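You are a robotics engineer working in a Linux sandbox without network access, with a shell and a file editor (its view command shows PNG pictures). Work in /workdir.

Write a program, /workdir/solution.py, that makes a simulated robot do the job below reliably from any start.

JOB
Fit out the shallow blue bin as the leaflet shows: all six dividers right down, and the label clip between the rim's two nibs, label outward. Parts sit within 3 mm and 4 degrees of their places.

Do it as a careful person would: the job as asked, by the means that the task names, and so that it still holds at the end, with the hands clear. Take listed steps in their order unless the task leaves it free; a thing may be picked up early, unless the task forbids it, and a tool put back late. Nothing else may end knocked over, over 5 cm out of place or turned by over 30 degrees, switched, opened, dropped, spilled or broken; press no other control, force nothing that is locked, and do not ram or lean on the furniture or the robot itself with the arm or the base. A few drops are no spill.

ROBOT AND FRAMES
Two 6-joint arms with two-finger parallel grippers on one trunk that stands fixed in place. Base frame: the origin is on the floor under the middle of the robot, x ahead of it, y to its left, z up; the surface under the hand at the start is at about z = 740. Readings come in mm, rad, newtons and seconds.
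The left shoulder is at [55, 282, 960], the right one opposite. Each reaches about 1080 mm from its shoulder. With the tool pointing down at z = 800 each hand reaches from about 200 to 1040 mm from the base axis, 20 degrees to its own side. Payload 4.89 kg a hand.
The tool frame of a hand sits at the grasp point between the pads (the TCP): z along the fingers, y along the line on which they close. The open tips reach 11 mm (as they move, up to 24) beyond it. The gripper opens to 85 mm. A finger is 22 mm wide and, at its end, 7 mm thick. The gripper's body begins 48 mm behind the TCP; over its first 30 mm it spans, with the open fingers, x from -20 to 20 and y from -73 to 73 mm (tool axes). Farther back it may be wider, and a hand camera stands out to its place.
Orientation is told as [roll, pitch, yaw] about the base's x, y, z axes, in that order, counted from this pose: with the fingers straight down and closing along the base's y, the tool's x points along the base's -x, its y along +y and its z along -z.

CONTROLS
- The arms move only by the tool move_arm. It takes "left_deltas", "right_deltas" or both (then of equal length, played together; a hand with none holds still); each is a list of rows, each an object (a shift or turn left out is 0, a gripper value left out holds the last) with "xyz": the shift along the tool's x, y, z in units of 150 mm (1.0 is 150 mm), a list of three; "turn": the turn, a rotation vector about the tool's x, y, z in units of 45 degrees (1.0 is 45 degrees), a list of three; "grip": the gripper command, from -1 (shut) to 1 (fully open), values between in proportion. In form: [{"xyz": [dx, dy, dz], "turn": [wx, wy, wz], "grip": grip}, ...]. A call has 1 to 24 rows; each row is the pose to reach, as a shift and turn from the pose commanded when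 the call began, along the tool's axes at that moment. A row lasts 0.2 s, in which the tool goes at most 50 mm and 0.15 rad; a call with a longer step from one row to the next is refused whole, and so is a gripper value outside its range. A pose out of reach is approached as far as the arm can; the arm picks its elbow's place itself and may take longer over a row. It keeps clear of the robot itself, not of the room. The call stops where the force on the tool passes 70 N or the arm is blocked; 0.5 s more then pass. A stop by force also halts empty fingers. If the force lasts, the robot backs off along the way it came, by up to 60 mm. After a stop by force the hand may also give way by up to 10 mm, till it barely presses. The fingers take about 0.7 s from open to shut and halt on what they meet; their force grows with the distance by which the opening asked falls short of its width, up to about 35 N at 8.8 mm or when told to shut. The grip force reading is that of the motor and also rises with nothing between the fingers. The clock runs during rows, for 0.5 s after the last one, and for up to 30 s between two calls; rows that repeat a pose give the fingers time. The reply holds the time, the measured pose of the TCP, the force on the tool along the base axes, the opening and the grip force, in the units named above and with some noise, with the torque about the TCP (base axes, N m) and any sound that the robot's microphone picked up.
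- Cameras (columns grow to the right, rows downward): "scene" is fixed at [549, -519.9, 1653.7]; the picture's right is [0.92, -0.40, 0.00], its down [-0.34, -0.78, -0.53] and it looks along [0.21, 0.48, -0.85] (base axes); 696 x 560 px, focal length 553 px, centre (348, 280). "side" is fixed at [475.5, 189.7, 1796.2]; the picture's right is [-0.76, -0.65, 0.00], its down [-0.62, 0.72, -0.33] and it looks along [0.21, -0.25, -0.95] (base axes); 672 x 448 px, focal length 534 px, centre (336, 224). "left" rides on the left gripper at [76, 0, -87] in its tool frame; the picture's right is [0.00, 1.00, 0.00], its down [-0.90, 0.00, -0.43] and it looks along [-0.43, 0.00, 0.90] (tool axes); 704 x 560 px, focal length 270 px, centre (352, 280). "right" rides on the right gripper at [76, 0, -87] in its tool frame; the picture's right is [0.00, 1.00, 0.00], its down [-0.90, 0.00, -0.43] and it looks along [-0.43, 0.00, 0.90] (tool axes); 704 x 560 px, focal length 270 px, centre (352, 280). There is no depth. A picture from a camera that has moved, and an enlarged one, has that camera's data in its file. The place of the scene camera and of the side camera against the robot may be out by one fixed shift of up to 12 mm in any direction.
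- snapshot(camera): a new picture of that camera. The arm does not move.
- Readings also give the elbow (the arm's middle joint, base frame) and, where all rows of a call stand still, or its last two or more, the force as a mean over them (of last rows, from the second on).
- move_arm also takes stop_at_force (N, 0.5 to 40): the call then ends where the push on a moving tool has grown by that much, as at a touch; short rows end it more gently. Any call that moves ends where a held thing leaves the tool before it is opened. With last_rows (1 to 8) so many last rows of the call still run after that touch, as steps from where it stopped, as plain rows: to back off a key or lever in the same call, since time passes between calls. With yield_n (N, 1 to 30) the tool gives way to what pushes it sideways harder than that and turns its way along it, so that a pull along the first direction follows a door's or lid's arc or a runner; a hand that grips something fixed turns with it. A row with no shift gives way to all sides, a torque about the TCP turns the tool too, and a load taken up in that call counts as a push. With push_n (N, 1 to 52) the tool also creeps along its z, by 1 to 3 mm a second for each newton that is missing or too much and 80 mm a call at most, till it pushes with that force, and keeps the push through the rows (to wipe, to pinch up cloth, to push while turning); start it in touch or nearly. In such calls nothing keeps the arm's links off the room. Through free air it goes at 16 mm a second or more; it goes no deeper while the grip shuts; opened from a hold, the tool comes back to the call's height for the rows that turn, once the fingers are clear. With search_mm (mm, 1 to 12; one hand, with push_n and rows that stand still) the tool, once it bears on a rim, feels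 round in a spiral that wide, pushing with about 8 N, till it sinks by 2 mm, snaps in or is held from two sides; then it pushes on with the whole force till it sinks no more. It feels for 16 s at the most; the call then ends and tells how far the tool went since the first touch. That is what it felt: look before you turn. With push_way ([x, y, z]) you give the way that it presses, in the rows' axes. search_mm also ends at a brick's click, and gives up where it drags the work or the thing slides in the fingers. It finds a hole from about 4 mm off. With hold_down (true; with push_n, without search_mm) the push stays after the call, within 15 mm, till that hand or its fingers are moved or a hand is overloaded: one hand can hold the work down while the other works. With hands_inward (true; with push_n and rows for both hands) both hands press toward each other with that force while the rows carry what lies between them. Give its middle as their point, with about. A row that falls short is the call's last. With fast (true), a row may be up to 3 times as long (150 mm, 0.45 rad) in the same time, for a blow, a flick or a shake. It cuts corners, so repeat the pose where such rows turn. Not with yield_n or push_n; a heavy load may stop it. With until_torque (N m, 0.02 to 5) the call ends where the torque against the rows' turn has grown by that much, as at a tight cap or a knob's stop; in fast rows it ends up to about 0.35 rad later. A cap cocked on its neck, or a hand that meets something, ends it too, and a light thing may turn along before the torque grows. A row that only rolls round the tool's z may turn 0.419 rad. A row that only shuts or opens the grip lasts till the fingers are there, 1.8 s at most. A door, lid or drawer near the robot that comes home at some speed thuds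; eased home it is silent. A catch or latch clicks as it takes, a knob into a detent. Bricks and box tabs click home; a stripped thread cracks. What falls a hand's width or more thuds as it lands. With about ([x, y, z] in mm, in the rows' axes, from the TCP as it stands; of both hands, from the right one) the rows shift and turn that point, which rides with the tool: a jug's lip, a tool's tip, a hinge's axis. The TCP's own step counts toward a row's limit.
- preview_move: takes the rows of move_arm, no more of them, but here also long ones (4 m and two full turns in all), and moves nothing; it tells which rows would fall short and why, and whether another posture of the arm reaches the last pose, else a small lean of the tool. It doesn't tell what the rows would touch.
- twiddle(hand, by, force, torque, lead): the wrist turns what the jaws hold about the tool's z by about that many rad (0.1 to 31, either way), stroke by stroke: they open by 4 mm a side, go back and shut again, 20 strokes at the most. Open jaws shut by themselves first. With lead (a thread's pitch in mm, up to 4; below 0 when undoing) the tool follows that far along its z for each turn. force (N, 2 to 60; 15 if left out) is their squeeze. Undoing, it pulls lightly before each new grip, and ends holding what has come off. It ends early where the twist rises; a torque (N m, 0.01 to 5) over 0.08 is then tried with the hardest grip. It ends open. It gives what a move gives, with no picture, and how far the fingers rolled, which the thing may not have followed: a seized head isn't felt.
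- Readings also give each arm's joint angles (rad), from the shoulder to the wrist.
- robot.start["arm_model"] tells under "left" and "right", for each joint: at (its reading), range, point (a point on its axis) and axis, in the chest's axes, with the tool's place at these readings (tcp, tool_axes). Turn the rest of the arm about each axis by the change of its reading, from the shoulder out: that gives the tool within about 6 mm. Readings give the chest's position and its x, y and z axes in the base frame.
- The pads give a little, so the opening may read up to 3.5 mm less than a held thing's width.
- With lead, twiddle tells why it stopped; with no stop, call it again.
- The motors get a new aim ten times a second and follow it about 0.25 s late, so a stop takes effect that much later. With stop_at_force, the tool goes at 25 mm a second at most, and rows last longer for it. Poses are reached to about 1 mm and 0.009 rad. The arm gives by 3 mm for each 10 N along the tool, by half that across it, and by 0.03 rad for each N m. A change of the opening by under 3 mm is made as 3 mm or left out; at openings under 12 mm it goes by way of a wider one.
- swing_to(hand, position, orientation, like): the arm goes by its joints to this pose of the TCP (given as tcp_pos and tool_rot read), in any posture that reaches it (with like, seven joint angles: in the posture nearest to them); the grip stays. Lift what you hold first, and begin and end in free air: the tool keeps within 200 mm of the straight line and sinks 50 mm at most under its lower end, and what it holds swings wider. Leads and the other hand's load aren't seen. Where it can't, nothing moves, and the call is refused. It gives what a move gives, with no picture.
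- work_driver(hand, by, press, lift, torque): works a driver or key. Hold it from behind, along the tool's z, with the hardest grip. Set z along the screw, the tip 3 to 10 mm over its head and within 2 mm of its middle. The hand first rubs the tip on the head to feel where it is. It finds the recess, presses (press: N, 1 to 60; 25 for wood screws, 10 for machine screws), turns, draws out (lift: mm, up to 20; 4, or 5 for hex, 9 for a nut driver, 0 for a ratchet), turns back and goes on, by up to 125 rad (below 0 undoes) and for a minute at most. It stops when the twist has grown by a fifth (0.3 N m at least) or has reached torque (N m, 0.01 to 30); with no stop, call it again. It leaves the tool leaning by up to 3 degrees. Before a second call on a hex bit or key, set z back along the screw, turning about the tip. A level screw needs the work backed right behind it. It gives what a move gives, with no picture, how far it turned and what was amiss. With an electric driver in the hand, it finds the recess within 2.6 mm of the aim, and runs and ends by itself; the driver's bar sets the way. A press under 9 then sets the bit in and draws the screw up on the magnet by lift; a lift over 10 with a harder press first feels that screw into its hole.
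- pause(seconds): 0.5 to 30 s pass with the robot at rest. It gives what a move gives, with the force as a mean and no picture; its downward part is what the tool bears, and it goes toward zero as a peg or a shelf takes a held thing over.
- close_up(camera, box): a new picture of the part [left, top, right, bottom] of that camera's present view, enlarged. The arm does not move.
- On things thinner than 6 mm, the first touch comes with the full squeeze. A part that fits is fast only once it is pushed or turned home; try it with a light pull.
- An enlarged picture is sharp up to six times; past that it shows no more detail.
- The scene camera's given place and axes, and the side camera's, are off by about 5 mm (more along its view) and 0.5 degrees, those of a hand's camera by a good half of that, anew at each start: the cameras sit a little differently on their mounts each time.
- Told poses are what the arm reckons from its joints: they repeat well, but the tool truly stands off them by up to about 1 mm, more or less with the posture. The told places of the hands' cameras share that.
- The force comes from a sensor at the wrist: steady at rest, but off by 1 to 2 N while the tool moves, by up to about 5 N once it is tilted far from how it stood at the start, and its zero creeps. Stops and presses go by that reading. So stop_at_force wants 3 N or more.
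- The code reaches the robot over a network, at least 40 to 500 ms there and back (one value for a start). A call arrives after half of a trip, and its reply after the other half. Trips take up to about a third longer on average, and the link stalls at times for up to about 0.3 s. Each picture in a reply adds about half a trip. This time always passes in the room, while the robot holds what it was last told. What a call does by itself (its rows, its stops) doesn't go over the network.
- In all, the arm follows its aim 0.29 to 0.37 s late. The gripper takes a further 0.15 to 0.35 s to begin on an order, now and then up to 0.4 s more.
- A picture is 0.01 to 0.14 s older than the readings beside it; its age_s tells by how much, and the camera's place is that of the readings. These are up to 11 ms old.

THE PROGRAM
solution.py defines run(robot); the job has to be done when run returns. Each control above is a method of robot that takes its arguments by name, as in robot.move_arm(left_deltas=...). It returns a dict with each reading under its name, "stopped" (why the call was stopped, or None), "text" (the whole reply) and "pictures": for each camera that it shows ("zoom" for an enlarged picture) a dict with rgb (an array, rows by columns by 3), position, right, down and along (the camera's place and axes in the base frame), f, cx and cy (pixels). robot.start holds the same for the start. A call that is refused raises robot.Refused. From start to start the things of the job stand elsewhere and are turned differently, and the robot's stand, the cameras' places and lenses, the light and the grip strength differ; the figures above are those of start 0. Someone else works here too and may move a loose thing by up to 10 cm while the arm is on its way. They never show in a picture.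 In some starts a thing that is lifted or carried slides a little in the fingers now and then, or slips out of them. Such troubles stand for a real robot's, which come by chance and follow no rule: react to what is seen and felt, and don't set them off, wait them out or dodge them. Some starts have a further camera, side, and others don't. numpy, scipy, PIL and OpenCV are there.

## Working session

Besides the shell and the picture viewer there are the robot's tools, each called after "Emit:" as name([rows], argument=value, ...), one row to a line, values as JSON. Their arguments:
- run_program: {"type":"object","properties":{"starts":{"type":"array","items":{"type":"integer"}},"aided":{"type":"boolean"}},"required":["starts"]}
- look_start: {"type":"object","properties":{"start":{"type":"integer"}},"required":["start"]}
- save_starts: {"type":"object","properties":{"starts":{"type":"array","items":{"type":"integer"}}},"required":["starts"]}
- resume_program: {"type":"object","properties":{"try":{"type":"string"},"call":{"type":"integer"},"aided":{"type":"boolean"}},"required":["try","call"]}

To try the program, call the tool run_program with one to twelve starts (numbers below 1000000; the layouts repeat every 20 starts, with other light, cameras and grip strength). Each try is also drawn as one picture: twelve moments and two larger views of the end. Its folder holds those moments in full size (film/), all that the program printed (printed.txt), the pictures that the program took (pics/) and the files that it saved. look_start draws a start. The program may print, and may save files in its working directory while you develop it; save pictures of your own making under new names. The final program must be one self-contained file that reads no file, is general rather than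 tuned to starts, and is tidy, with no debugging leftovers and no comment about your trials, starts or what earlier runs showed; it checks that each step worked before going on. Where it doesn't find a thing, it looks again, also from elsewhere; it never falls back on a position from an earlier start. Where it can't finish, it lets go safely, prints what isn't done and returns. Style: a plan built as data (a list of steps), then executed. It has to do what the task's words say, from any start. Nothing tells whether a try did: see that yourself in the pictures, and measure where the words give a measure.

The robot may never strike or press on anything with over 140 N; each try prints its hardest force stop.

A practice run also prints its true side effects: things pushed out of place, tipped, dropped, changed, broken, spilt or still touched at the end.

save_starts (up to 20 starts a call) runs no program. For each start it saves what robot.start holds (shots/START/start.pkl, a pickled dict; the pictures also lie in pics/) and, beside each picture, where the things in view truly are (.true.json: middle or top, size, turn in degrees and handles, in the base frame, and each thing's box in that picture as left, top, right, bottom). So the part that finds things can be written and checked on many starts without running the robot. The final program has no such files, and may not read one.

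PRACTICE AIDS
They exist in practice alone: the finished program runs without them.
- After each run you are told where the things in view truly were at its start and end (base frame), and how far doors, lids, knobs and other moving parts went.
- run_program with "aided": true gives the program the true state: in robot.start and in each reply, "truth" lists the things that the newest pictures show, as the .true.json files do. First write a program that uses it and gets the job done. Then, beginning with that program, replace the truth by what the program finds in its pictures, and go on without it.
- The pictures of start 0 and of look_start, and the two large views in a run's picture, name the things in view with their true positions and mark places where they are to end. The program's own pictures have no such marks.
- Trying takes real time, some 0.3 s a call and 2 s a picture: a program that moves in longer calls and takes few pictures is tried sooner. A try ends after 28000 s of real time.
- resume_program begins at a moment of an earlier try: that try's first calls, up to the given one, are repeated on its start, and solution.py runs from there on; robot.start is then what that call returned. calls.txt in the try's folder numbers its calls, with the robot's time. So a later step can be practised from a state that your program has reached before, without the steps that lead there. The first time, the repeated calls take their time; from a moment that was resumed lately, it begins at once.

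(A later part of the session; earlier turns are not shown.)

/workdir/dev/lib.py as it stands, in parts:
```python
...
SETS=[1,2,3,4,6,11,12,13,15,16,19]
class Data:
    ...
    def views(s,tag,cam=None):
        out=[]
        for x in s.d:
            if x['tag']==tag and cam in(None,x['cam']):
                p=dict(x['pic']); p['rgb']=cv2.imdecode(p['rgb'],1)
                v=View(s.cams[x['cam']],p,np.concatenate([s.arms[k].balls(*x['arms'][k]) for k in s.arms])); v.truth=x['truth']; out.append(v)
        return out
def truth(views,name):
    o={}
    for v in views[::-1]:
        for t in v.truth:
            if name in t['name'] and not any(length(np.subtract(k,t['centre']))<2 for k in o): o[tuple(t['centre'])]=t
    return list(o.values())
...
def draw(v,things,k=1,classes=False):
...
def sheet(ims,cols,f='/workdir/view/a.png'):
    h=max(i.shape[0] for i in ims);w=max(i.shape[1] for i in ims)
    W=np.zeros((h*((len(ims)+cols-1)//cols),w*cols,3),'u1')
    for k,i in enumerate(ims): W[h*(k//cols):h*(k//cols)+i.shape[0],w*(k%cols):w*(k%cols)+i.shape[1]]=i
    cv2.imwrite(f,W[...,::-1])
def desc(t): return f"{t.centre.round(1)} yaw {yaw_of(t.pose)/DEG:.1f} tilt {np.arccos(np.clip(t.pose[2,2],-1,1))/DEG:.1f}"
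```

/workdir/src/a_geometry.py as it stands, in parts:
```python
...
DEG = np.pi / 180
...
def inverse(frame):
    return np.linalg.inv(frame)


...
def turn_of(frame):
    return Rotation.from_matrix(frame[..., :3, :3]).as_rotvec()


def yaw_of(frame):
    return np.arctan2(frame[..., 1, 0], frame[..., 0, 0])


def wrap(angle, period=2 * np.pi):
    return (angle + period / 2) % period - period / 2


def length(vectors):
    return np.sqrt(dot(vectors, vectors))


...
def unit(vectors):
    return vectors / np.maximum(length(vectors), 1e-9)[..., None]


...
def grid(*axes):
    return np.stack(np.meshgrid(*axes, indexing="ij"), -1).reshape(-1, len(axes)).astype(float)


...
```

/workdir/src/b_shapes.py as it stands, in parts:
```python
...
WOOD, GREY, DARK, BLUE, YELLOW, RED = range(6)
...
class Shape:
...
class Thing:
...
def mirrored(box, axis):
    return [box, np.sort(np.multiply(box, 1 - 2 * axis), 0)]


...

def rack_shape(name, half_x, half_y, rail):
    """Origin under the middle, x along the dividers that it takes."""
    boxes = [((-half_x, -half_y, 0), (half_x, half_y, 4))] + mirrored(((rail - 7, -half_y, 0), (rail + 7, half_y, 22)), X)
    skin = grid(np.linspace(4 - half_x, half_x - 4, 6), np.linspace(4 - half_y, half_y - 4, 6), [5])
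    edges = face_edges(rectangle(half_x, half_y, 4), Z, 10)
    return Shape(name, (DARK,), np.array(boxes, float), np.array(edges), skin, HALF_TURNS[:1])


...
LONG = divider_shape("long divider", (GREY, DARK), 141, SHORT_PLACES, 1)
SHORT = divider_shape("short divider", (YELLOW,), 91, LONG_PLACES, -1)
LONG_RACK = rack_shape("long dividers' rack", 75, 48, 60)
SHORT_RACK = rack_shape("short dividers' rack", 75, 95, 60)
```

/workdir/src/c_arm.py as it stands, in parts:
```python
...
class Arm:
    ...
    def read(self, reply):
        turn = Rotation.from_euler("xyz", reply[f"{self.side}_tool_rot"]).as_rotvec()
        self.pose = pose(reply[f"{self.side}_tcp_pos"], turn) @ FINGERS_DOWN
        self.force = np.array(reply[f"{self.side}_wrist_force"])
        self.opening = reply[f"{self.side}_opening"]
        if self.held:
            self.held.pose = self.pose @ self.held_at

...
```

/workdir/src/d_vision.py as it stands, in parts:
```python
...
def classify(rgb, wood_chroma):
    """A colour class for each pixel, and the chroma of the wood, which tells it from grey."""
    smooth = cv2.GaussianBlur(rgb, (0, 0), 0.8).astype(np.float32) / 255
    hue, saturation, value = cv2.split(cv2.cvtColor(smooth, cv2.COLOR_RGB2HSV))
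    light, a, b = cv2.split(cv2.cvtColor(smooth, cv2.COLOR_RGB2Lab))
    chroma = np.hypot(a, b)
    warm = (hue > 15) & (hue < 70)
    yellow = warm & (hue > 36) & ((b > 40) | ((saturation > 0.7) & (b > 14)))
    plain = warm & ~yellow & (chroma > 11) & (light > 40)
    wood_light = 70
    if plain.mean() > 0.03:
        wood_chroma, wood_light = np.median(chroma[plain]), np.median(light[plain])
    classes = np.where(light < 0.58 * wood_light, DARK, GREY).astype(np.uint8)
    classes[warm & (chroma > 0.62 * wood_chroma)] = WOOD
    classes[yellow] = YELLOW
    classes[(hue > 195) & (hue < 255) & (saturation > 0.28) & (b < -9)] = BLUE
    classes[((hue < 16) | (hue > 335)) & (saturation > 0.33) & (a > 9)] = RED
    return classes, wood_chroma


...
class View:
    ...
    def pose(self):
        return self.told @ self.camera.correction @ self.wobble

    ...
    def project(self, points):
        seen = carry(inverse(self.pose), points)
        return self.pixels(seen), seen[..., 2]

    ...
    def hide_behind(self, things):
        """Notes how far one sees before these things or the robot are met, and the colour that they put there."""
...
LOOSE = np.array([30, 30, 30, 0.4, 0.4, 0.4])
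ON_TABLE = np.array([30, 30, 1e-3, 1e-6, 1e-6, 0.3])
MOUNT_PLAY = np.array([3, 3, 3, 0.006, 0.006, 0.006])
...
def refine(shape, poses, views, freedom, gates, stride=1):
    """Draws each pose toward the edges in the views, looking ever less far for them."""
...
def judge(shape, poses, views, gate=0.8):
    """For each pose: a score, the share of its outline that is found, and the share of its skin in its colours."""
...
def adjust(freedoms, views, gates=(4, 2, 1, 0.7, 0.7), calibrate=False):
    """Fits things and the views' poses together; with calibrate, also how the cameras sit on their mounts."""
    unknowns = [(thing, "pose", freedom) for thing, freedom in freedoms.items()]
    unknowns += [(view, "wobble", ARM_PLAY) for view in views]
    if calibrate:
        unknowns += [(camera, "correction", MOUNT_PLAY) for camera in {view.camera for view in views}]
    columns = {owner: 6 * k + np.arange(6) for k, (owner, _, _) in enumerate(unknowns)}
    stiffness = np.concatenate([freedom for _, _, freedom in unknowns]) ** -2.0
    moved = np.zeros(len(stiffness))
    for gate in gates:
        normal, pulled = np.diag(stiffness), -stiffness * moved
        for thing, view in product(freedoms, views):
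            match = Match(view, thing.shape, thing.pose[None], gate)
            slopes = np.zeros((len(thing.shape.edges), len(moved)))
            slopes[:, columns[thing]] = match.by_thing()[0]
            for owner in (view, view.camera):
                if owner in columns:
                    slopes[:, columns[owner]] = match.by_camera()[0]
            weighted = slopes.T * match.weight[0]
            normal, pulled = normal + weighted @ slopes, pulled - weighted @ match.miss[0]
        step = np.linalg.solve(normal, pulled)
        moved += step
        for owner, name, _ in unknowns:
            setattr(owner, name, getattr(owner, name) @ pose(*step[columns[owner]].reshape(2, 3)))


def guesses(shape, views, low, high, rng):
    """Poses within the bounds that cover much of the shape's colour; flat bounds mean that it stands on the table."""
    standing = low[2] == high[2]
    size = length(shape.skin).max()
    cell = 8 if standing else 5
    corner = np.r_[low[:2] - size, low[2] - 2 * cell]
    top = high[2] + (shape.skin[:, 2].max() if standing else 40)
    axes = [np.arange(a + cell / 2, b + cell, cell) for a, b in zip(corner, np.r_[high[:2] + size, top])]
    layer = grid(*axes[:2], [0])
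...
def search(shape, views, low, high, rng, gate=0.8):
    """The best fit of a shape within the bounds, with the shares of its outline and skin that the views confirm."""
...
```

View /workdir/view/a.png

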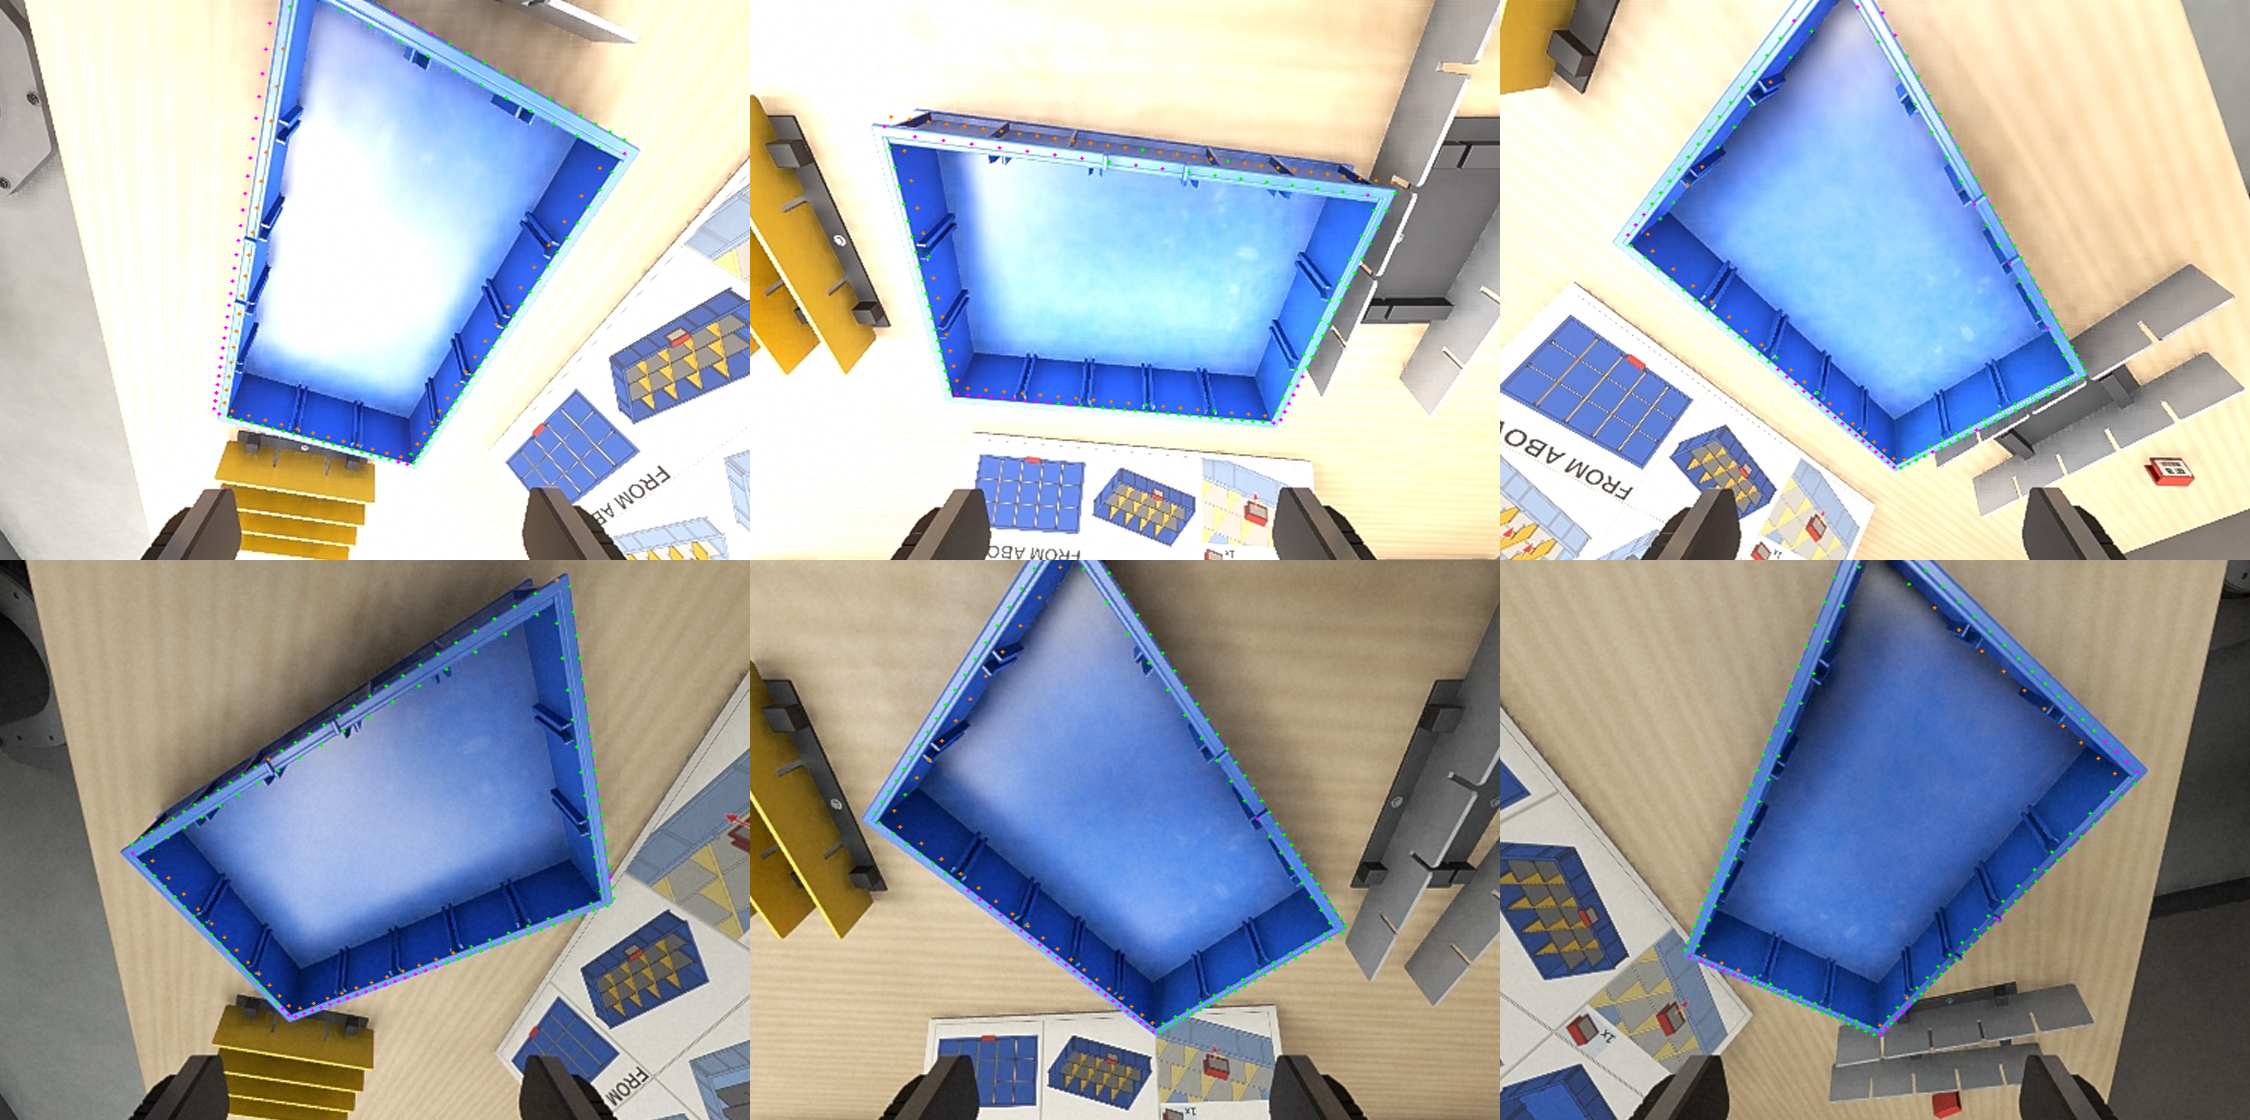

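```bash
cd /workdir && python - <<'E'
import re
s=open('src/d_vision.py').read()
s=s.replace('''    moved = np.zeros(len(stiffness))
    for gate in gates:
        normal, pulled = np.diag(stiffness), -stiffness * moved
''','''    rest = np.array([owner.pose if owner in freedoms else np.eye(4) for owner, _, _ in unknowns])
    for gate in gates:
        offsets = inverse(rest) @ np.array([getattr(owner, name) for owner, name, _ in unknowns])
        moved = np.c_[offsets[:, :3, 3], turn_of(offsets)].ravel()
        normal, pulled = np.diag(stiffness), -stiffness * moved
''').replace('''        moved += step
''','')
s=s.replace('''def guesses(''','''def lock_on(thing, view, rng):
    """Shifts the pose of a view till the thing's edges fall on those in the picture."""
    starts = thing.pose @ pose(rng.normal(0, 5, (120, 3)), rng.normal(0, 0.008, (120, 3)))
    poses = refine(thing.shape, starts, [view], 2 * MOUNT_PLAY, (4, 3, 2, 1.2, 0.8, 0.8))
    seen = poses[np.argmax(judge(thing.shape, poses, [view])[0])]
    view.wobble = view.wobble @ inverse(view.pose) @ thing.pose @ inverse(seen) @ view.pose


def guesses(''')
s=s.replace('''    classes[(hue > 195) & (hue < 255) & (saturation > 0.28) & (b < -9)] = BLUE
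''','''    classes[(hue > 195) & (hue < 255) & (saturation > 0.28) & (b < -9)] = BLUE
    classes[(hue > 170) & (hue < 225) & (saturation > 0.12) & (value > 0.96)] = BLUE
''')
open('src/d_vision.py','w').write(s)
E
cat > dev/t1.py <<'E'
exec(open('/workdir/dev/lib.py').read())
rng=np.random.default_rng(0)
ims=[];cal={}
for n in SETS:
    D=Data(n); allv=[]
    for cam in('left','right'):
        t0=time.time(); vs=D.views('bin',cam); t1=time.time()
        T=truth(vs,'bin')[0]; c=np.array(T['centre'])
        b,o,s=search(BIN,vs,[c[0]-100,c[1]-100,740],[c[0]+100,c[1]+100,740],rng,gate=4); t2=time.time()
        for v in vs: lock_on(b,v,rng)
        j0=judge(BIN,b.pose[None],vs)
        adjust({b:ON_TABLE},vs,(1,1,.7,.7),calibrate=True)
        j=judge(BIN,b.pose[None],vs)
        C=D.cams[cam].correction
        print(n,cam,(b.centre-c)[:2],round(wrap(yaw_of(b.pose)/DEG-T['yaw'],180),1),j0[1],j[1],C[:3,3],turn_of(C)/DEG,'wob',np.array([length(v.wobble[:3,3]) for v in vs]),'t %.1f'%(time.time()-t2))
        allv+=vs
    for v in allv: lock_on(b,v,rng)
    adjust({b:ON_TABLE},allv,(1,1,.7,.7),calibrate=True)
    if abs(wrap(yaw_of(b.pose)/DEG-T['yaw'],360))>90: b.pose=b.pose@HALF_TURNS[3]
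    cal[n]=(b.pose,{k:c.correction for k,c in D.cams.items()})
    print('   both',(b.centre-c)[:2],[D.cams[k].correction[:3,3] for k in D.cams],end=' ')
    adjust({b:LOOSE},allv,(1,1,.7,.7),calibrate=True);print('free',desc(b))
pickle.dump(cal,open('dev/cal.pkl','wb'))
E
python dev/t1.py
```

```text
1 left [-0.77 -1.51] 0.5 [0.97] [0.96] [-0.36  3.17 -5.64] [ 0.05 -0.18 -0.16] wob [0.14 0.15 0.21] t 0.1
1 right [ 1.08 -1.83] 0.7 [0.93] [0.93] [-0.1   2.95 -5.05] [0.07 0.   0.01] wob [0.17 0.04 0.19] t 0.1
   both [ 0.02 -1.68] [array([-1.  ,  3.59, -5.31]), array([ 0.33,  2.82, -5.61])] free [855.1 111.2 737.7] yaw 25.6 tilt 0.0
2 left [-0.3 -0.6] 0.5 [0.95] [0.94] [ 2.94  0.71 -1.01] [ 0.39 -0.23 -0.36] wob [0.18 0.19 0.12] t 0.1
2 right [-0.19 -0.9 ] 0.6 [0.95] [0.94] [ 1.97 -0.44 -0.2 ] [ 0.3  -0.17 -0.26] wob [0.16 0.29 0.16] t 0.1
   both [-0.25 -0.72] [array([ 2.79,  0.71, -0.98]), array([ 2.18, -0.42, -0.2 ])] free [879.8  66.5 739.7] yaw -44.4 tilt 0.2
3 left [-0.21  0.29] 0.0 [0.93] [0.92] [ 0.91  2.86 -1.87] [-0.09  0.03 -0.02] wob [0.12 0.16 0.21] t 0.1
3 right [-1.8  -0.87] -0.0 [0.9] [0.9] [0.19 2.89 0.84] [-0.11 -0.09  0.02] wob [0.21 0.23 0.2 ] t 0.1
   both [-0.94 -0.24] [array([ 0.66,  2.79, -2.17]), array([0.91, 3.04, 1.28])] free [833.   36.7 740. ] yaw -2.0 tilt 0.1
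4 left [ 0.37 -0.01] -0.2 [0.95] [0.94] [ 1.19 -0.41 -4.58] [-0.26  0.05 -0.01] wob [0.15 0.29 0.22] t 0.1
4 right [0.22 1.29] -0.3 [0.93] [0.91] [0.56 0.84 4.12] [ 0.2  -0.08 -0.18] wob [0.11 0.19 0.3 ] t 0.1
   both [0.28 0.54] [array([ 1.74, -0.44, -4.64]), array([-0.26,  0.83,  4.02])] free [908.1 114.7 739. ] yaw -179.2 tilt 0.2
6 left [ 0.22 -0.63] 0.0 [0.88] [0.81] [-2.87  0.52 -3.09] [0.14 0.3  0.42] wob [0.32 0.81 0.54] t 0.1
6 right [ 0.93 -0.56] -0.1 [0.91] [0.84] [-0.11  0.62 -4.87] [ 0.12 -0.03  0.49] wob [0.57 0.41 0.38] t 0.1
   both [ 1.   -0.61] [array([-4.3 ,  1.21, -3.28]), array([-0.49,  1.33, -5.08])] free [872.8  83.5 737.1] yaw -142.8 tilt 0.3
11 left [1.1  0.56] 0.3 [0.95] [0.95] [-2.08  0.66  1.43] [ 0.46 -0.05  0.05] wob [0.29 0.16 0.14] t 0.1
11 right [-0.35  0.25] 0.3 [0.93] [0.95] [ 0.45  4.65 -4.35] [-0.19 -0.2  -0.21] wob [0.1  0.11 0.14] t 0.1
   both [0.79 0.5 ] [array([-2.07,  0.49,  1.33]), array([ 0.24,  5.73, -3.66])] free [847.9 144.7 737.1] yaw 121.3 tilt 0.2
12 left [-0.82 -0.43] -0.1 [0.84] [0.83] [-1.19 -1.01  0.87] [-0.14  0.02  0.07] wob [0.07 0.18 0.26] t 0.1
12 right [-1.11 -1.02] -0.4 [0.94] [0.94] [2.75 1.46 0.41] [-0.23 -0.04 -0.27] wob [0.09 0.15 0.16] t 0.1
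   both [-0.94 -0.65] [array([-0.79, -1.07,  0.83]), array([2.35, 1.55, 0.57])] free [891.  114.4 740.6] yaw -96.3 tilt 0.1
13 left [-0.25 -0.36] 0.1 [0.94] [0.94] [1.92 1.35 0.18] [ 0.    0.03 -0.06] wob [0.04 0.02 0.04] t 0.1
13 right [-0.35 -0.98] 0.0 [0.94] [0.94] [0.96 2.51 2.12] [ 0.06 -0.04 -0.09] wob [0.23 0.2  0.19] t 0.1
   both [-0.29 -0.65] [array([1.8 , 1.31, 0.18]), array([1.14, 2.58, 2.16])] free [814.7  33.4 739.5] yaw 162.1 tilt 0.0
15 left [ 2.2  -0.16] 0.1 [0.94] [0.85] [-2.01  2.65  2.81] [0.09 0.06 0.17] wob [0.64 1.15 0.78] t 0.1
15 right [1.51 1.03] 0.1 [0.92] [0.92] [ 0.89 -2.29  1.57] [0.24 0.2  0.14] wob [0.24 0.21 0.15] t 0.1
   both [1.86 0.42] [array([-1.61,  2.38,  2.74]), array([ 0.41, -2.01,  1.69])] free [657.5 122.3 742.1] yaw 46.2 tilt 0.1
16 left [-0.1  -0.05] -0.5 [0.95] [0.95] [-1.49  0.59  1.34] [ 0.22 -0.02  0.05] wob [0.15 0.16 0.02] t 0.1
16 right [ 0.56 -0.51] -0.7 [0.96] [0.96] [-0.75 -2.5   1.76] [ 0.16 -0.07 -0.03] wob [0.09 0.17 0.25] t 0.1
   both [ 0.13 -0.21] [array([-1.26,  0.66,  1.4 ]), array([-0.71, -2.7 ,  1.63])] free [803.1 129.9 741.7] yaw -78.6 tilt 0.1
19 left [ 0.26 -0.17] 0.3 [0.95] [0.95] [ 0.93 -0.2   4.36] [ 0.51 -0.03 -0.07] wob [0.14 0.22 0.06] t 0.1
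19 right [ 0.74 -0.65] 0.2 [0.96] [0.96] [ 3.74 -1.   -2.4 ] [ 0.23  0.14 -0.04] wob [0.1  0.15 0.1 ] t 0.1
   both [ 0.48 -0.4 ] [array([ 0.88, -0.02,  4.44]), array([ 3.86, -1.15, -2.49])] free [691.5 117.7 741.3] yaw -137.7 tilt 0.1
```

```bash
cd /workdir && cat >> dev/lib.py <<'E'
def load(n):
    D=Data(n); b,c=pickle.load(open('/workdir/dev/cal.pkl','rb'))[n]
    for k in c: D.cams[k].correction=c[k]
    D.bin=Thing(BIN,b); sh=[t['centre'] for t in D.start['truth'] if 'short' in t['name']]
    D.x0,D.y0=np.mean(sh,0)[:2]+[0,300]
    return D
E
cat > dev/t3.py <<'E'
exec(open('/workdir/dev/lib.py').read())
rng=np.random.default_rng(0)
ims=[]
for n in (13,6):
    D=load(n)
    for tag,y,sh in(('long',270,LONG_RACK),('short',-300,SHORT_RACK)):
        vs=D.views(tag)
        if n==6 and tag=='short': continue
        for v in vs:
            c=np.array([D.x0,D.y0+y,740]); k=3
            im=cv2.resize((255*(v.rgb/255.)**.6).astype('u1'),None,fx=k,fy=k,interpolation=cv2.INTER_CUBIC)
            for box in sh.boxes:
                P=v.project(grid(*box.T)+c)[0]*k
                for i,j in((1,3),(3,7),(7,5),(5,1)): cv2.line(im,tuple(P[i].astype(int).tolist()),tuple(P[j].astype(int).tolist()),(0,255,0),1)
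            p=(v.project(c[None])[0][0]*k).astype(int); ims.append(im[max(0,p[1]-300):p[1]+220,p[0]-330:p[0]+330])
sheet(ims,3)
E
python dev/t3.py
```

```text
(no output)
```

View /workdir/view/a.png

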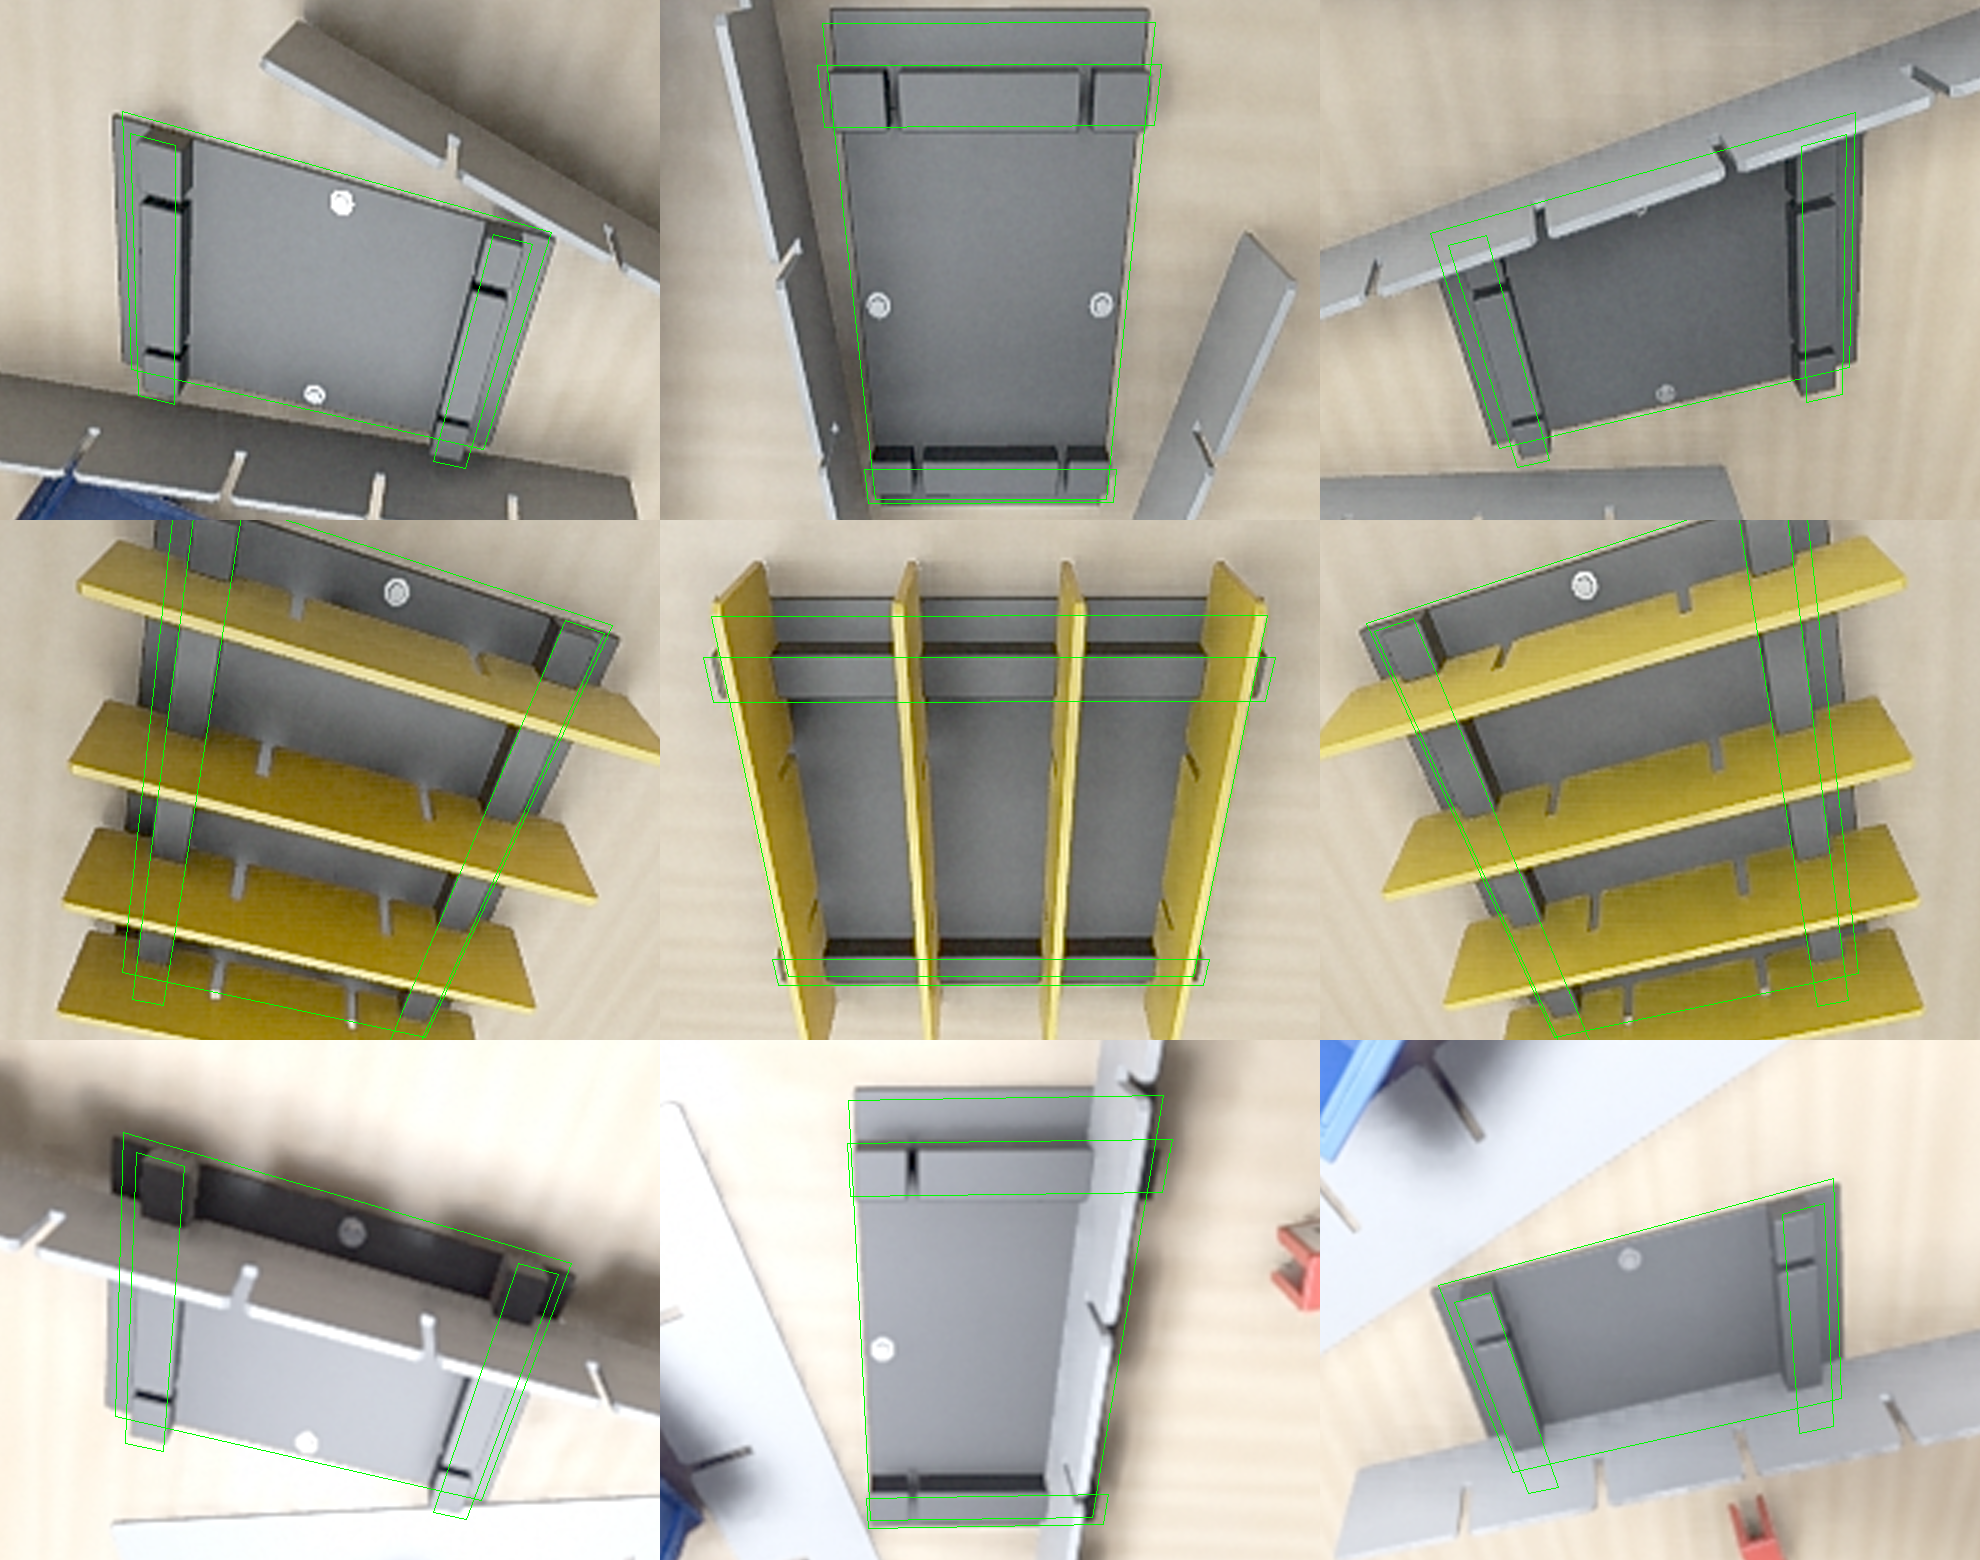

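```bash
cd /workdir && python - <<'E'
s=open('src/b_shapes.py').read()
s=s.replace('def rack_shape(name, half_x, half_y, rail):','def rack_shape(name, half_x, half_y):')
s=s.replace('mirrored(((rail - 7, -half_y, 0), (rail + 7, half_y, 22)), X)','mirrored(((48, -half_y, 0), (64, half_y, 24)), X)')
s=s.replace('75, 48, 60)','80, 45)').replace('75, 95, 60)','80, 90)')
s=s.replace('return Shape(name, (DARK,),','return Shape(name, (DARK, GREY),')
open('src/b_shapes.py','w').write(s)
E
cat >> dev/lib.py <<'E'
def racks(D): return [Thing(LONG_RACK,pose([D.x0,D.y0+270,740])),Thing(SHORT_RACK,pose([D.x0,D.y0-300,740]))]
E
cat > dev/t4.py <<'E'
exec(open('/workdir/dev/lib.py').read())
rng=np.random.default_rng(int(sys.argv[1]) if len(sys.argv)>1 else 0)
ims=[];good=[];N=0;T0=time.time()
for n in SETS:
    D=load(n)
    for tag in('long','short','dlong0','dlong1','dshort1','dshort0'):
        vs=D.views(tag)
        if not vs: continue
        sh=LONG if 'long' in tag else SHORT
        ray=[(v.pose[:3,3],v.pose[:3,:3]@unit(np.array([0,-np.tan(15.5*DEG),1]))) for v in vs]
        c=np.mean([p+d*(770-p[2])/d[2] for p,d in ray],0)
        T=truth(vs,sh.name); near=[t for t in T if np.abs(np.array(t['centre'])-c)[:2].max()<130]
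        known=[D.bin]+racks(D); found=[]; msgs=[]; left=list(near)
        for k in range(len(T)+1):
            for v in vs: v.hide_behind(known+found)
            t,o,s=search(sh,vs,c-[150,150,30],c+[150,150,70],rng); N+=1
            e=[length(t.centre-u['centre']) for u in T]; u=T[int(np.argmin(e))]
            tilt=np.arccos(np.clip(t.pose[2,2],-1,1))/DEG
            ok=min(e)<5 and abs(tilt-u['tilt'])<6 and not any(length(f.centre-t.centre)<3 for f in found)
            if ok: good.append((min(e),o,s)); left=[x for x in left if x is not u]
            if o>.5 and s>.8:
                found.append(t)
                if not ok: msgs.append(f'FALSE {desc(t)} o {o:.2f} s {s:.2f} nearest {u["centre"]} {u["tilt"]}')
            else:
                if left or ok: msgs.append(f'weak ok={ok} {desc(t)} o {o:.2f} s {s:.2f} missing {[(u["centre"],u["tilt"]) for u in left]}'); found.append(t)
                break
        if msgs: print(n,tag,*msgs,sep=' | '); ims+=[draw(v,found)[:400] for v in vs]
g=np.array(good); print(len(g),'err',np.percentile(g[:,0],[50,90,100]),'o',np.percentile(g[:,1],[0,10,50]),'s',np.percentile(g[:,2],[0,10,50]),'t/search',(time.time()-T0)/N)
if ims: sheet(ims[:12],3)
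E
python dev/t4.py
```

```text
1 | long | weak ok=False [1130.9  333.6  884.9] yaw 9.8 tilt 61.1 o 0.44 s 0.94 missing [([888.0, 426.0, 770.0], 0), ([860.0, 342.0, 774.0], 0)]
1 | dlong0 | weak ok=False [1191.   294.6  859.1] yaw 179.4 tilt 113.2 o 0.32 s 0.95 missing [([853.0, 298.0, 752.0], 111), ([860.0, 342.0, 774.0], 0)]
1 | dlong1 | FALSE [1190.2  250.9  867.1] yaw -12.5 tilt 79.5 o 0.53 s 1.00 nearest [860.0, 292.0, 747.0] 90 | weak ok=False [1151.2  331.7  888.8] yaw 15.8 tilt 137.3 o 0.34 s 0.92 missing [([855.0, 292.0, 741.0], 90)]
2 | dshort1 | FALSE [ 860.7 -325.9  774.7] yaw 179.8 tilt 7.1 o 0.77 s 1.00 nearest [860.0, -325.0, 774.0] 0
2 | dshort0 | weak ok=False [ 875.2 -325.4  785.7] yaw 153.8 tilt 94.8 o 0.31 s 0.91 missing [([877.0, -129.0, 752.0], 70)]
3 | long | weak ok=False [1134.2  140.6  819.7] yaw -178.2 tilt 28.7 o 0.29 s 0.93 missing [([810.0, 298.0, 774.0], 0), ([799.0, 179.0, 770.0], 0)]
3 | short | weak ok=True [ 808.3 -225.   770.3] yaw -0.0 tilt 1.6 o 0.65 s 0.79 missing []
3 | dlong1 | weak ok=False [1144.1    5.1  912. ] yaw -8.7 tilt 101.9 o 0.29 s 0.97 missing [([833.0, 40.0, 807.0], 14)]
3 | dshort1 | weak ok=False [ 781.3 -299.1  796.5] yaw 43.4 tilt 111.5 o 0.23 s 0.87 missing [([828.0, -273.0, 761.0], 90)]
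3 | dshort0 | FALSE [ 803.1 -304.6  818.5] yaw 111.3 tilt 99.7 o 0.54 s 0.97 nearest [810.0, -325.0, 774.0] 0 | FALSE [ 778.4 -285.9  787.7] yaw 142.5 tilt 116.2 o 0.50 s 1.00 nearest [810.0, -325.0, 774.0] 0 | weak ok=False [ 808.2 -296.9  846. ] yaw -54.3 tilt 104.7 o 0.38 s 1.00 missing [([887.0, -140.0, 741.0], 90)]
4 | long | weak ok=False [1129.7  365.1  891.9] yaw 23.0 tilt 5.9 o 0.26 s 0.93 missing [([830.0, 429.0, 770.0], 0), ([882.0, 285.0, 770.0], 0)]
4 | short | weak ok=True [ 860.9 -275.3  775.7] yaw -179.8 tilt 2.9 o 0.56 s 0.00 missing []
4 | dlong0 | weak ok=False [1142.   344.5  895.6] yaw 17.3 tilt 83.6 o 0.23 s 0.82 missing [([841.0, 382.0, 790.0], 0), ([882.0, 285.0, 770.0], 0)]
4 | dlong1 | weak ok=False [1195.6  193.9  892.4] yaw 166.7 tilt 18.4 o 0.27 s 0.98 missing [([890.0, 258.0, 741.0], 90)]
4 | dshort1 | FALSE [ 865.3 -224.3  753.5] yaw 0.3 tilt 174.7 o 0.63 s 1.00 nearest [860.0, -225.0, 774.0] 0
4 | dshort0 | FALSE [ 861.1 -251.8  800.6] yaw -0.5 tilt 78.4 o 0.52 s 0.89 nearest [860.0, -275.0, 774.0] 0 | weak ok=True [862.5 -53.3 744.4] yaw 13.0 tilt 91.4 o 0.37 s 0.72 missing [([854.0, -49.0, 744.0], 90)]
6 | long | weak ok=False [1185.2  326.1  859.4] yaw 15.4 tilt 52.5 o 0.32 s 0.96 missing [([860.0, 398.0, 774.0], 0), ([928.0, 286.0, 741.0], 90)]
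6 | short | weak ok=True [ 861.9 -124.6  772. ] yaw 179.3 tilt 0.1 o 0.52 s 0.69 missing []
6 | dlong0 | weak ok=False [1136.9  331.   911.5] yaw -165.3 tilt 142.6 o 0.30 s 0.93 missing [([861.0, 372.0, 790.0], 0)]
6 | dshort1 | weak ok=True [ 858.5 -274.5  775.2] yaw 179.3 tilt 3.8 o 0.52 s 0.70 missing [([860.0, -125.0, 774.0], 0), ([922.0, -165.0, 761.0], 90)]
6 | dshort0 | weak ok=False [ 801.2 -157.5  855.6] yaw 103.3 tilt 96.7 o 0.47 s 0.97 missing [([860.0, 64.0, 745.0], 90)]
11 | long | weak ok=False [853.8 673.2 852. ] yaw 1.6 tilt 130.6 o 0.27 s 1.00 missing [([796.0, 482.0, 770.0], 0), ([810.0, 392.0, 774.0], 0)]
11 | dlong0 | weak ok=False [478.5 439.8 833.6] yaw -3.9 tilt 118.3 o 0.31 s 1.00 missing [([810.0, 392.0, 774.0], 0)]
11 | dlong1 | FALSE [1099.9  161.5  728.4] yaw 87.1 tilt 42.2 o 0.58 s 1.00 nearest [826.0, 226.0, 792.0] 94 | weak ok=False [1056.5  154.9  772.1] yaw 87.0 tilt 142.7 o 0.48 s 1.00 missing [([826.0, 226.0, 792.0], 94)]
12 | long | weak ok=False [1148.6  269.8  792.2] yaw -175.5 tilt 70.5 o 0.36 s 0.95 missing [([860.0, 398.0, 774.0], 0)]
12 | short | FALSE [ 859.2 -125.8  769.1] yaw -0.0 tilt 2.5 o 0.73 s 0.97 nearest [860.0, -125.0, 774.0] 0 | weak ok=True [ 859.9 -128.   772.8] yaw -179.8 tilt 4.0 o 0.49 s 0.00 missing []
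12 | dlong0 | weak ok=False [1122.2  169.3  737.3] yaw 82.1 tilt 131.3 o 0.46 s 1.00 missing [([874.0, 382.0, 762.0], 91), ([844.0, 295.0, 753.0], 68)]
12 | dlong1 | weak ok=False [1134.4  204.9  734.5] yaw 82.7 tilt 52.0 o 0.44 s 1.00 missing [([843.0, 294.0, 748.0], 78)]
12 | dshort1 | weak ok=True [854.8 -68.3 743.1] yaw 174.4 tilt 90.4 o 0.67 s 0.79 missing [([860.0, -125.0, 774.0], 0)]
12 | dshort0 | weak ok=False [870.5  12.1 768. ] yaw -16.9 tilt 59.6 o 0.43 s 0.92 missing [([881.0, 11.0, 792.0], 64), ([855.0, -68.0, 741.0], 90)]
13 | long | weak ok=False [1119.5  259.2  879.8] yaw 101.7 tilt 59.6 o 0.36 s 1.00 missing [([814.0, 212.0, 770.0], 0)]
13 | dlong0 | weak ok=False [1235.3  332.8  816. ] yaw 91.0 tilt 56.4 o 0.44 s 1.00 missing [([814.0, 212.0, 770.0], 0)]
13 | dshort1 | FALSE [ 811.3 -354.6  800.9] yaw -179.7 tilt 81.1 o 0.59 s 0.84 nearest [810.0, -375.0, 774.0] 0 | FALSE [ 814.7 -156.4  772.5] yaw -150.7 tilt 15.7 o 0.52 s 0.81 nearest [812.0, -149.0, 770.0] 0 | weak ok=False [ 809.5 -326.1  779.2] yaw -179.8 tilt 7.3 o 0.45 s 0.92 missing [([812.0, -149.0, 770.0], 0)]
13 | dshort0 | weak ok=False [ 808.8 -353.7  801.4] yaw -0.4 tilt 80.8 o 0.58 s 0.79 missing [([797.0, -145.0, 741.0], 90)]
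15 | long | FALSE [908.8 336.  733.5] yaw -97.9 tilt 138.7 o 0.60 s 0.98 nearest [660.0, 392.0, 774.0] 0 | weak ok=False [912.9 361.6 755.1] yaw 81.0 tilt 81.1 o 0.29 s 0.98 missing [([631.0, 356.0, 770.0], 0), ([660.0, 392.0, 774.0], 0)]
15 | short | weak ok=True [ 662.9 -223.9  775.6] yaw 179.9 tilt 0.5 o 0.58 s 0.00 missing []
15 | dlong0 | weak ok=False [927.7 219.7 879.3] yaw -22.9 tilt 12.3 o 0.40 s 0.97 missing [([609.0, 310.0, 747.0], 101)]
15 | dlong1 | FALSE [874.8 310.4 763.4] yaw -98.3 tilt 39.5 o 0.62 s 1.00 nearest [651.0, 325.0, 756.0] 87 | weak ok=False [646.2 336.2 783.2] yaw -161.8 tilt 148.8 o 0.46 s 0.93 missing [([610.0, 310.0, 749.0], 90), ([651.0, 325.0, 756.0], 87)]
15 | dshort0 | weak ok=False [ 661.1 -224.4  776.5] yaw -179.4 tilt 108.3 o 0.42 s 0.95 missing [([660.0, -75.0, 774.0], 0)]
16 | long | weak ok=False [488.1 413.6 795.5] yaw -6.9 tilt 146.6 o 0.44 s 1.00 missing [([879.0, 329.0, 770.0], 0)]
16 | dlong0 | weak ok=False [1082.   200.5  809.1] yaw -172.5 tilt 73.4 o 0.35 s 0.94 missing [([879.0, 338.0, 741.0], 90)]
16 | dlong1 | FALSE [1062.2   94.7  737.1] yaw -109.1 tilt 137.8 o 0.50 s 0.99 nearest [879.0, 338.0, 741.0] 90
16 | dshort1 | weak ok=False [ 810.8 -204.9  799.3] yaw -179.9 tilt 98.9 o 0.66 s 0.76 missing [([810.0, -75.0, 774.0], 0)]
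16 | dshort0 | FALSE [ 809.9 -194.7  779.8] yaw 179.8 tilt 142.3 o 0.61 s 0.97 nearest [810.0, -175.0, 774.0] 0 | weak ok=False [826.5  44.  793.1] yaw -173.0 tilt 124.3 o 0.42 s 0.89 missing [([826.0, 9.0, 810.0], 23), ([821.0, 38.0, 775.0], 90)]
19 | long | weak ok=False [1034.1  262.8  782.4] yaw 168.4 tilt 164.4 o 0.27 s 0.86 missing [([660.0, 342.0, 774.0], 0)]
19 | dlong0 | weak ok=False [991.2 279.9 863.7] yaw -172.1 tilt 41.9 o 0.27 s 0.96 missing [([660.0, 342.0, 774.0], 0)]
19 | dlong1 | weak ok=False [995.5 277.5 832.1] yaw -0.8 tilt 160.6 o 0.26 s 0.96 missing [([696.0, 433.0, 758.0], 80), ([663.0, 316.0, 770.0], 0)]
19 | dshort1 | FALSE [ 662.1 -278.7  770.9] yaw -178.9 tilt 0.8 o 0.73 s 0.96 nearest [660.0, -275.0, 774.0] 0
108 err [1.96 3.53 4.19] o [0.37 0.61 0.74] s [0.   0.87 0.99] t/search 0.3496456494492092
```

```bash
cd /workdir && cat > dev/t5.py <<'E'
exec(open('/workdir/dev/lib.py').read())
# colours of flat / racked dividers vs wood round them
def hsv(c):
    h=cv2.cvtColor(np.float32([[c]])/255,cv2.COLOR_RGB2HSV)[0,0]; return f"{np.int32(c)} h{h[0]:.0f} s{h[1]:.2f}"
for n in SETS:
    D=load(n); done=0
    for tag in('dshort0','dshort1'):
        vs=D.views(tag)
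        for t in truth(vs,'short'):
            if abs(t['tilt']-90)<3 and not done:
                done=1
                for v in vs:
                    c=np.array(t['centre']); d=np.array([np.cos(t['yaw']*DEG),np.sin(t['yaw']*DEG),0])
                    p,z=v.project(c+np.outer([-60,-50,-10,0,10,50,60],d)); col=np.median(v.at(v.rgb,p),0)
                    w=np.median(v.rgb[60:300,150:550][v.classes[60:300,150:550]==WOOD],0)
                    print(n,'Y',hsv(col),'  W',hsv(w),np.bincount(v.at(v.classes,p)).argmax())
E
python dev/t5.py
```

```text
1 Y [242 216 116] h48 s0.52   W [206 182 150] h34 s0.27 4
1 Y [243 218 108] h49 s0.56   W [207 184 153] h34 s0.26 4
1 Y [228 199  79] h48 s0.65   W [193 171 138] h36 s0.28 4
3 Y [220 219 156] h59 s0.29   W [192 184 158] h46 s0.18 0
3 Y [224 223 153] h59 s0.32   W [203 197 168] h50 s0.17 0
3 Y [213 209 124] h57 s0.42   W [182 173 150] h43 s0.18 4
4 Y [255 255 176] h60 s0.31   W [244 220 184] h36 s0.25 0
4 Y [255 254 165] h59 s0.35   W [253 236 193] h43 s0.24 4
4 Y [246 225 124] h50 s0.50   W [221 198 167] h34 s0.24 4
6 Y [235 234 186] h59 s0.21   W [235 233 185] h58 s0.21 0
6 Y [237 234 175] h57 s0.26   W [234 232 174] h58 s0.26 0
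6 Y [241 236 148] h57 s0.39   W [212 201 176] h42 s0.17 4
11 Y [220 201 117] h49 s0.47   W [197 177 147] h36 s0.25 4
11 Y [233 217 133] h50 s0.43   W [202 182 152] h36 s0.25 4
11 Y [201 182  84] h50 s0.58   W [175 156 128] h36 s0.27 4
12 Y [200 207 219] h218 s0.09   W [234 213 185] h34 s0.21 1
12 Y [231 217 158] h48 s0.32   W [218 201 168] h40 s0.23 0
12 Y [241 224 141] h50 s0.41   W [222 202 172] h36 s0.23 4
13 Y [198 182  98] h50 s0.51   W [163 150 126] h39 s0.23 4
13 Y [214 199  97] h52 s0.55   W [177 164 141] h38 s0.20 4
13 Y [224 203  84] h51 s0.62   W [183 169 142] h40 s0.22 4
16 Y [176 138  28] h45 s0.84   W [180 152 119] h32 s0.34 4
16 Y [173 136  30] h44 s0.83   W [179 152 120] h33 s0.33 4
16 Y [114  87  33] h40 s0.71   W [189 159 124] h32 s0.34 4
19 Y [238 204  82] h47 s0.66   W [217 194 157] h37 s0.28 4
19 Y [248 219  79] h50 s0.68   W [191 169 136] h36 s0.29 4
19 Y [231 197  45] h49 s0.81   W [204 181 145] h37 s0.29 4
```

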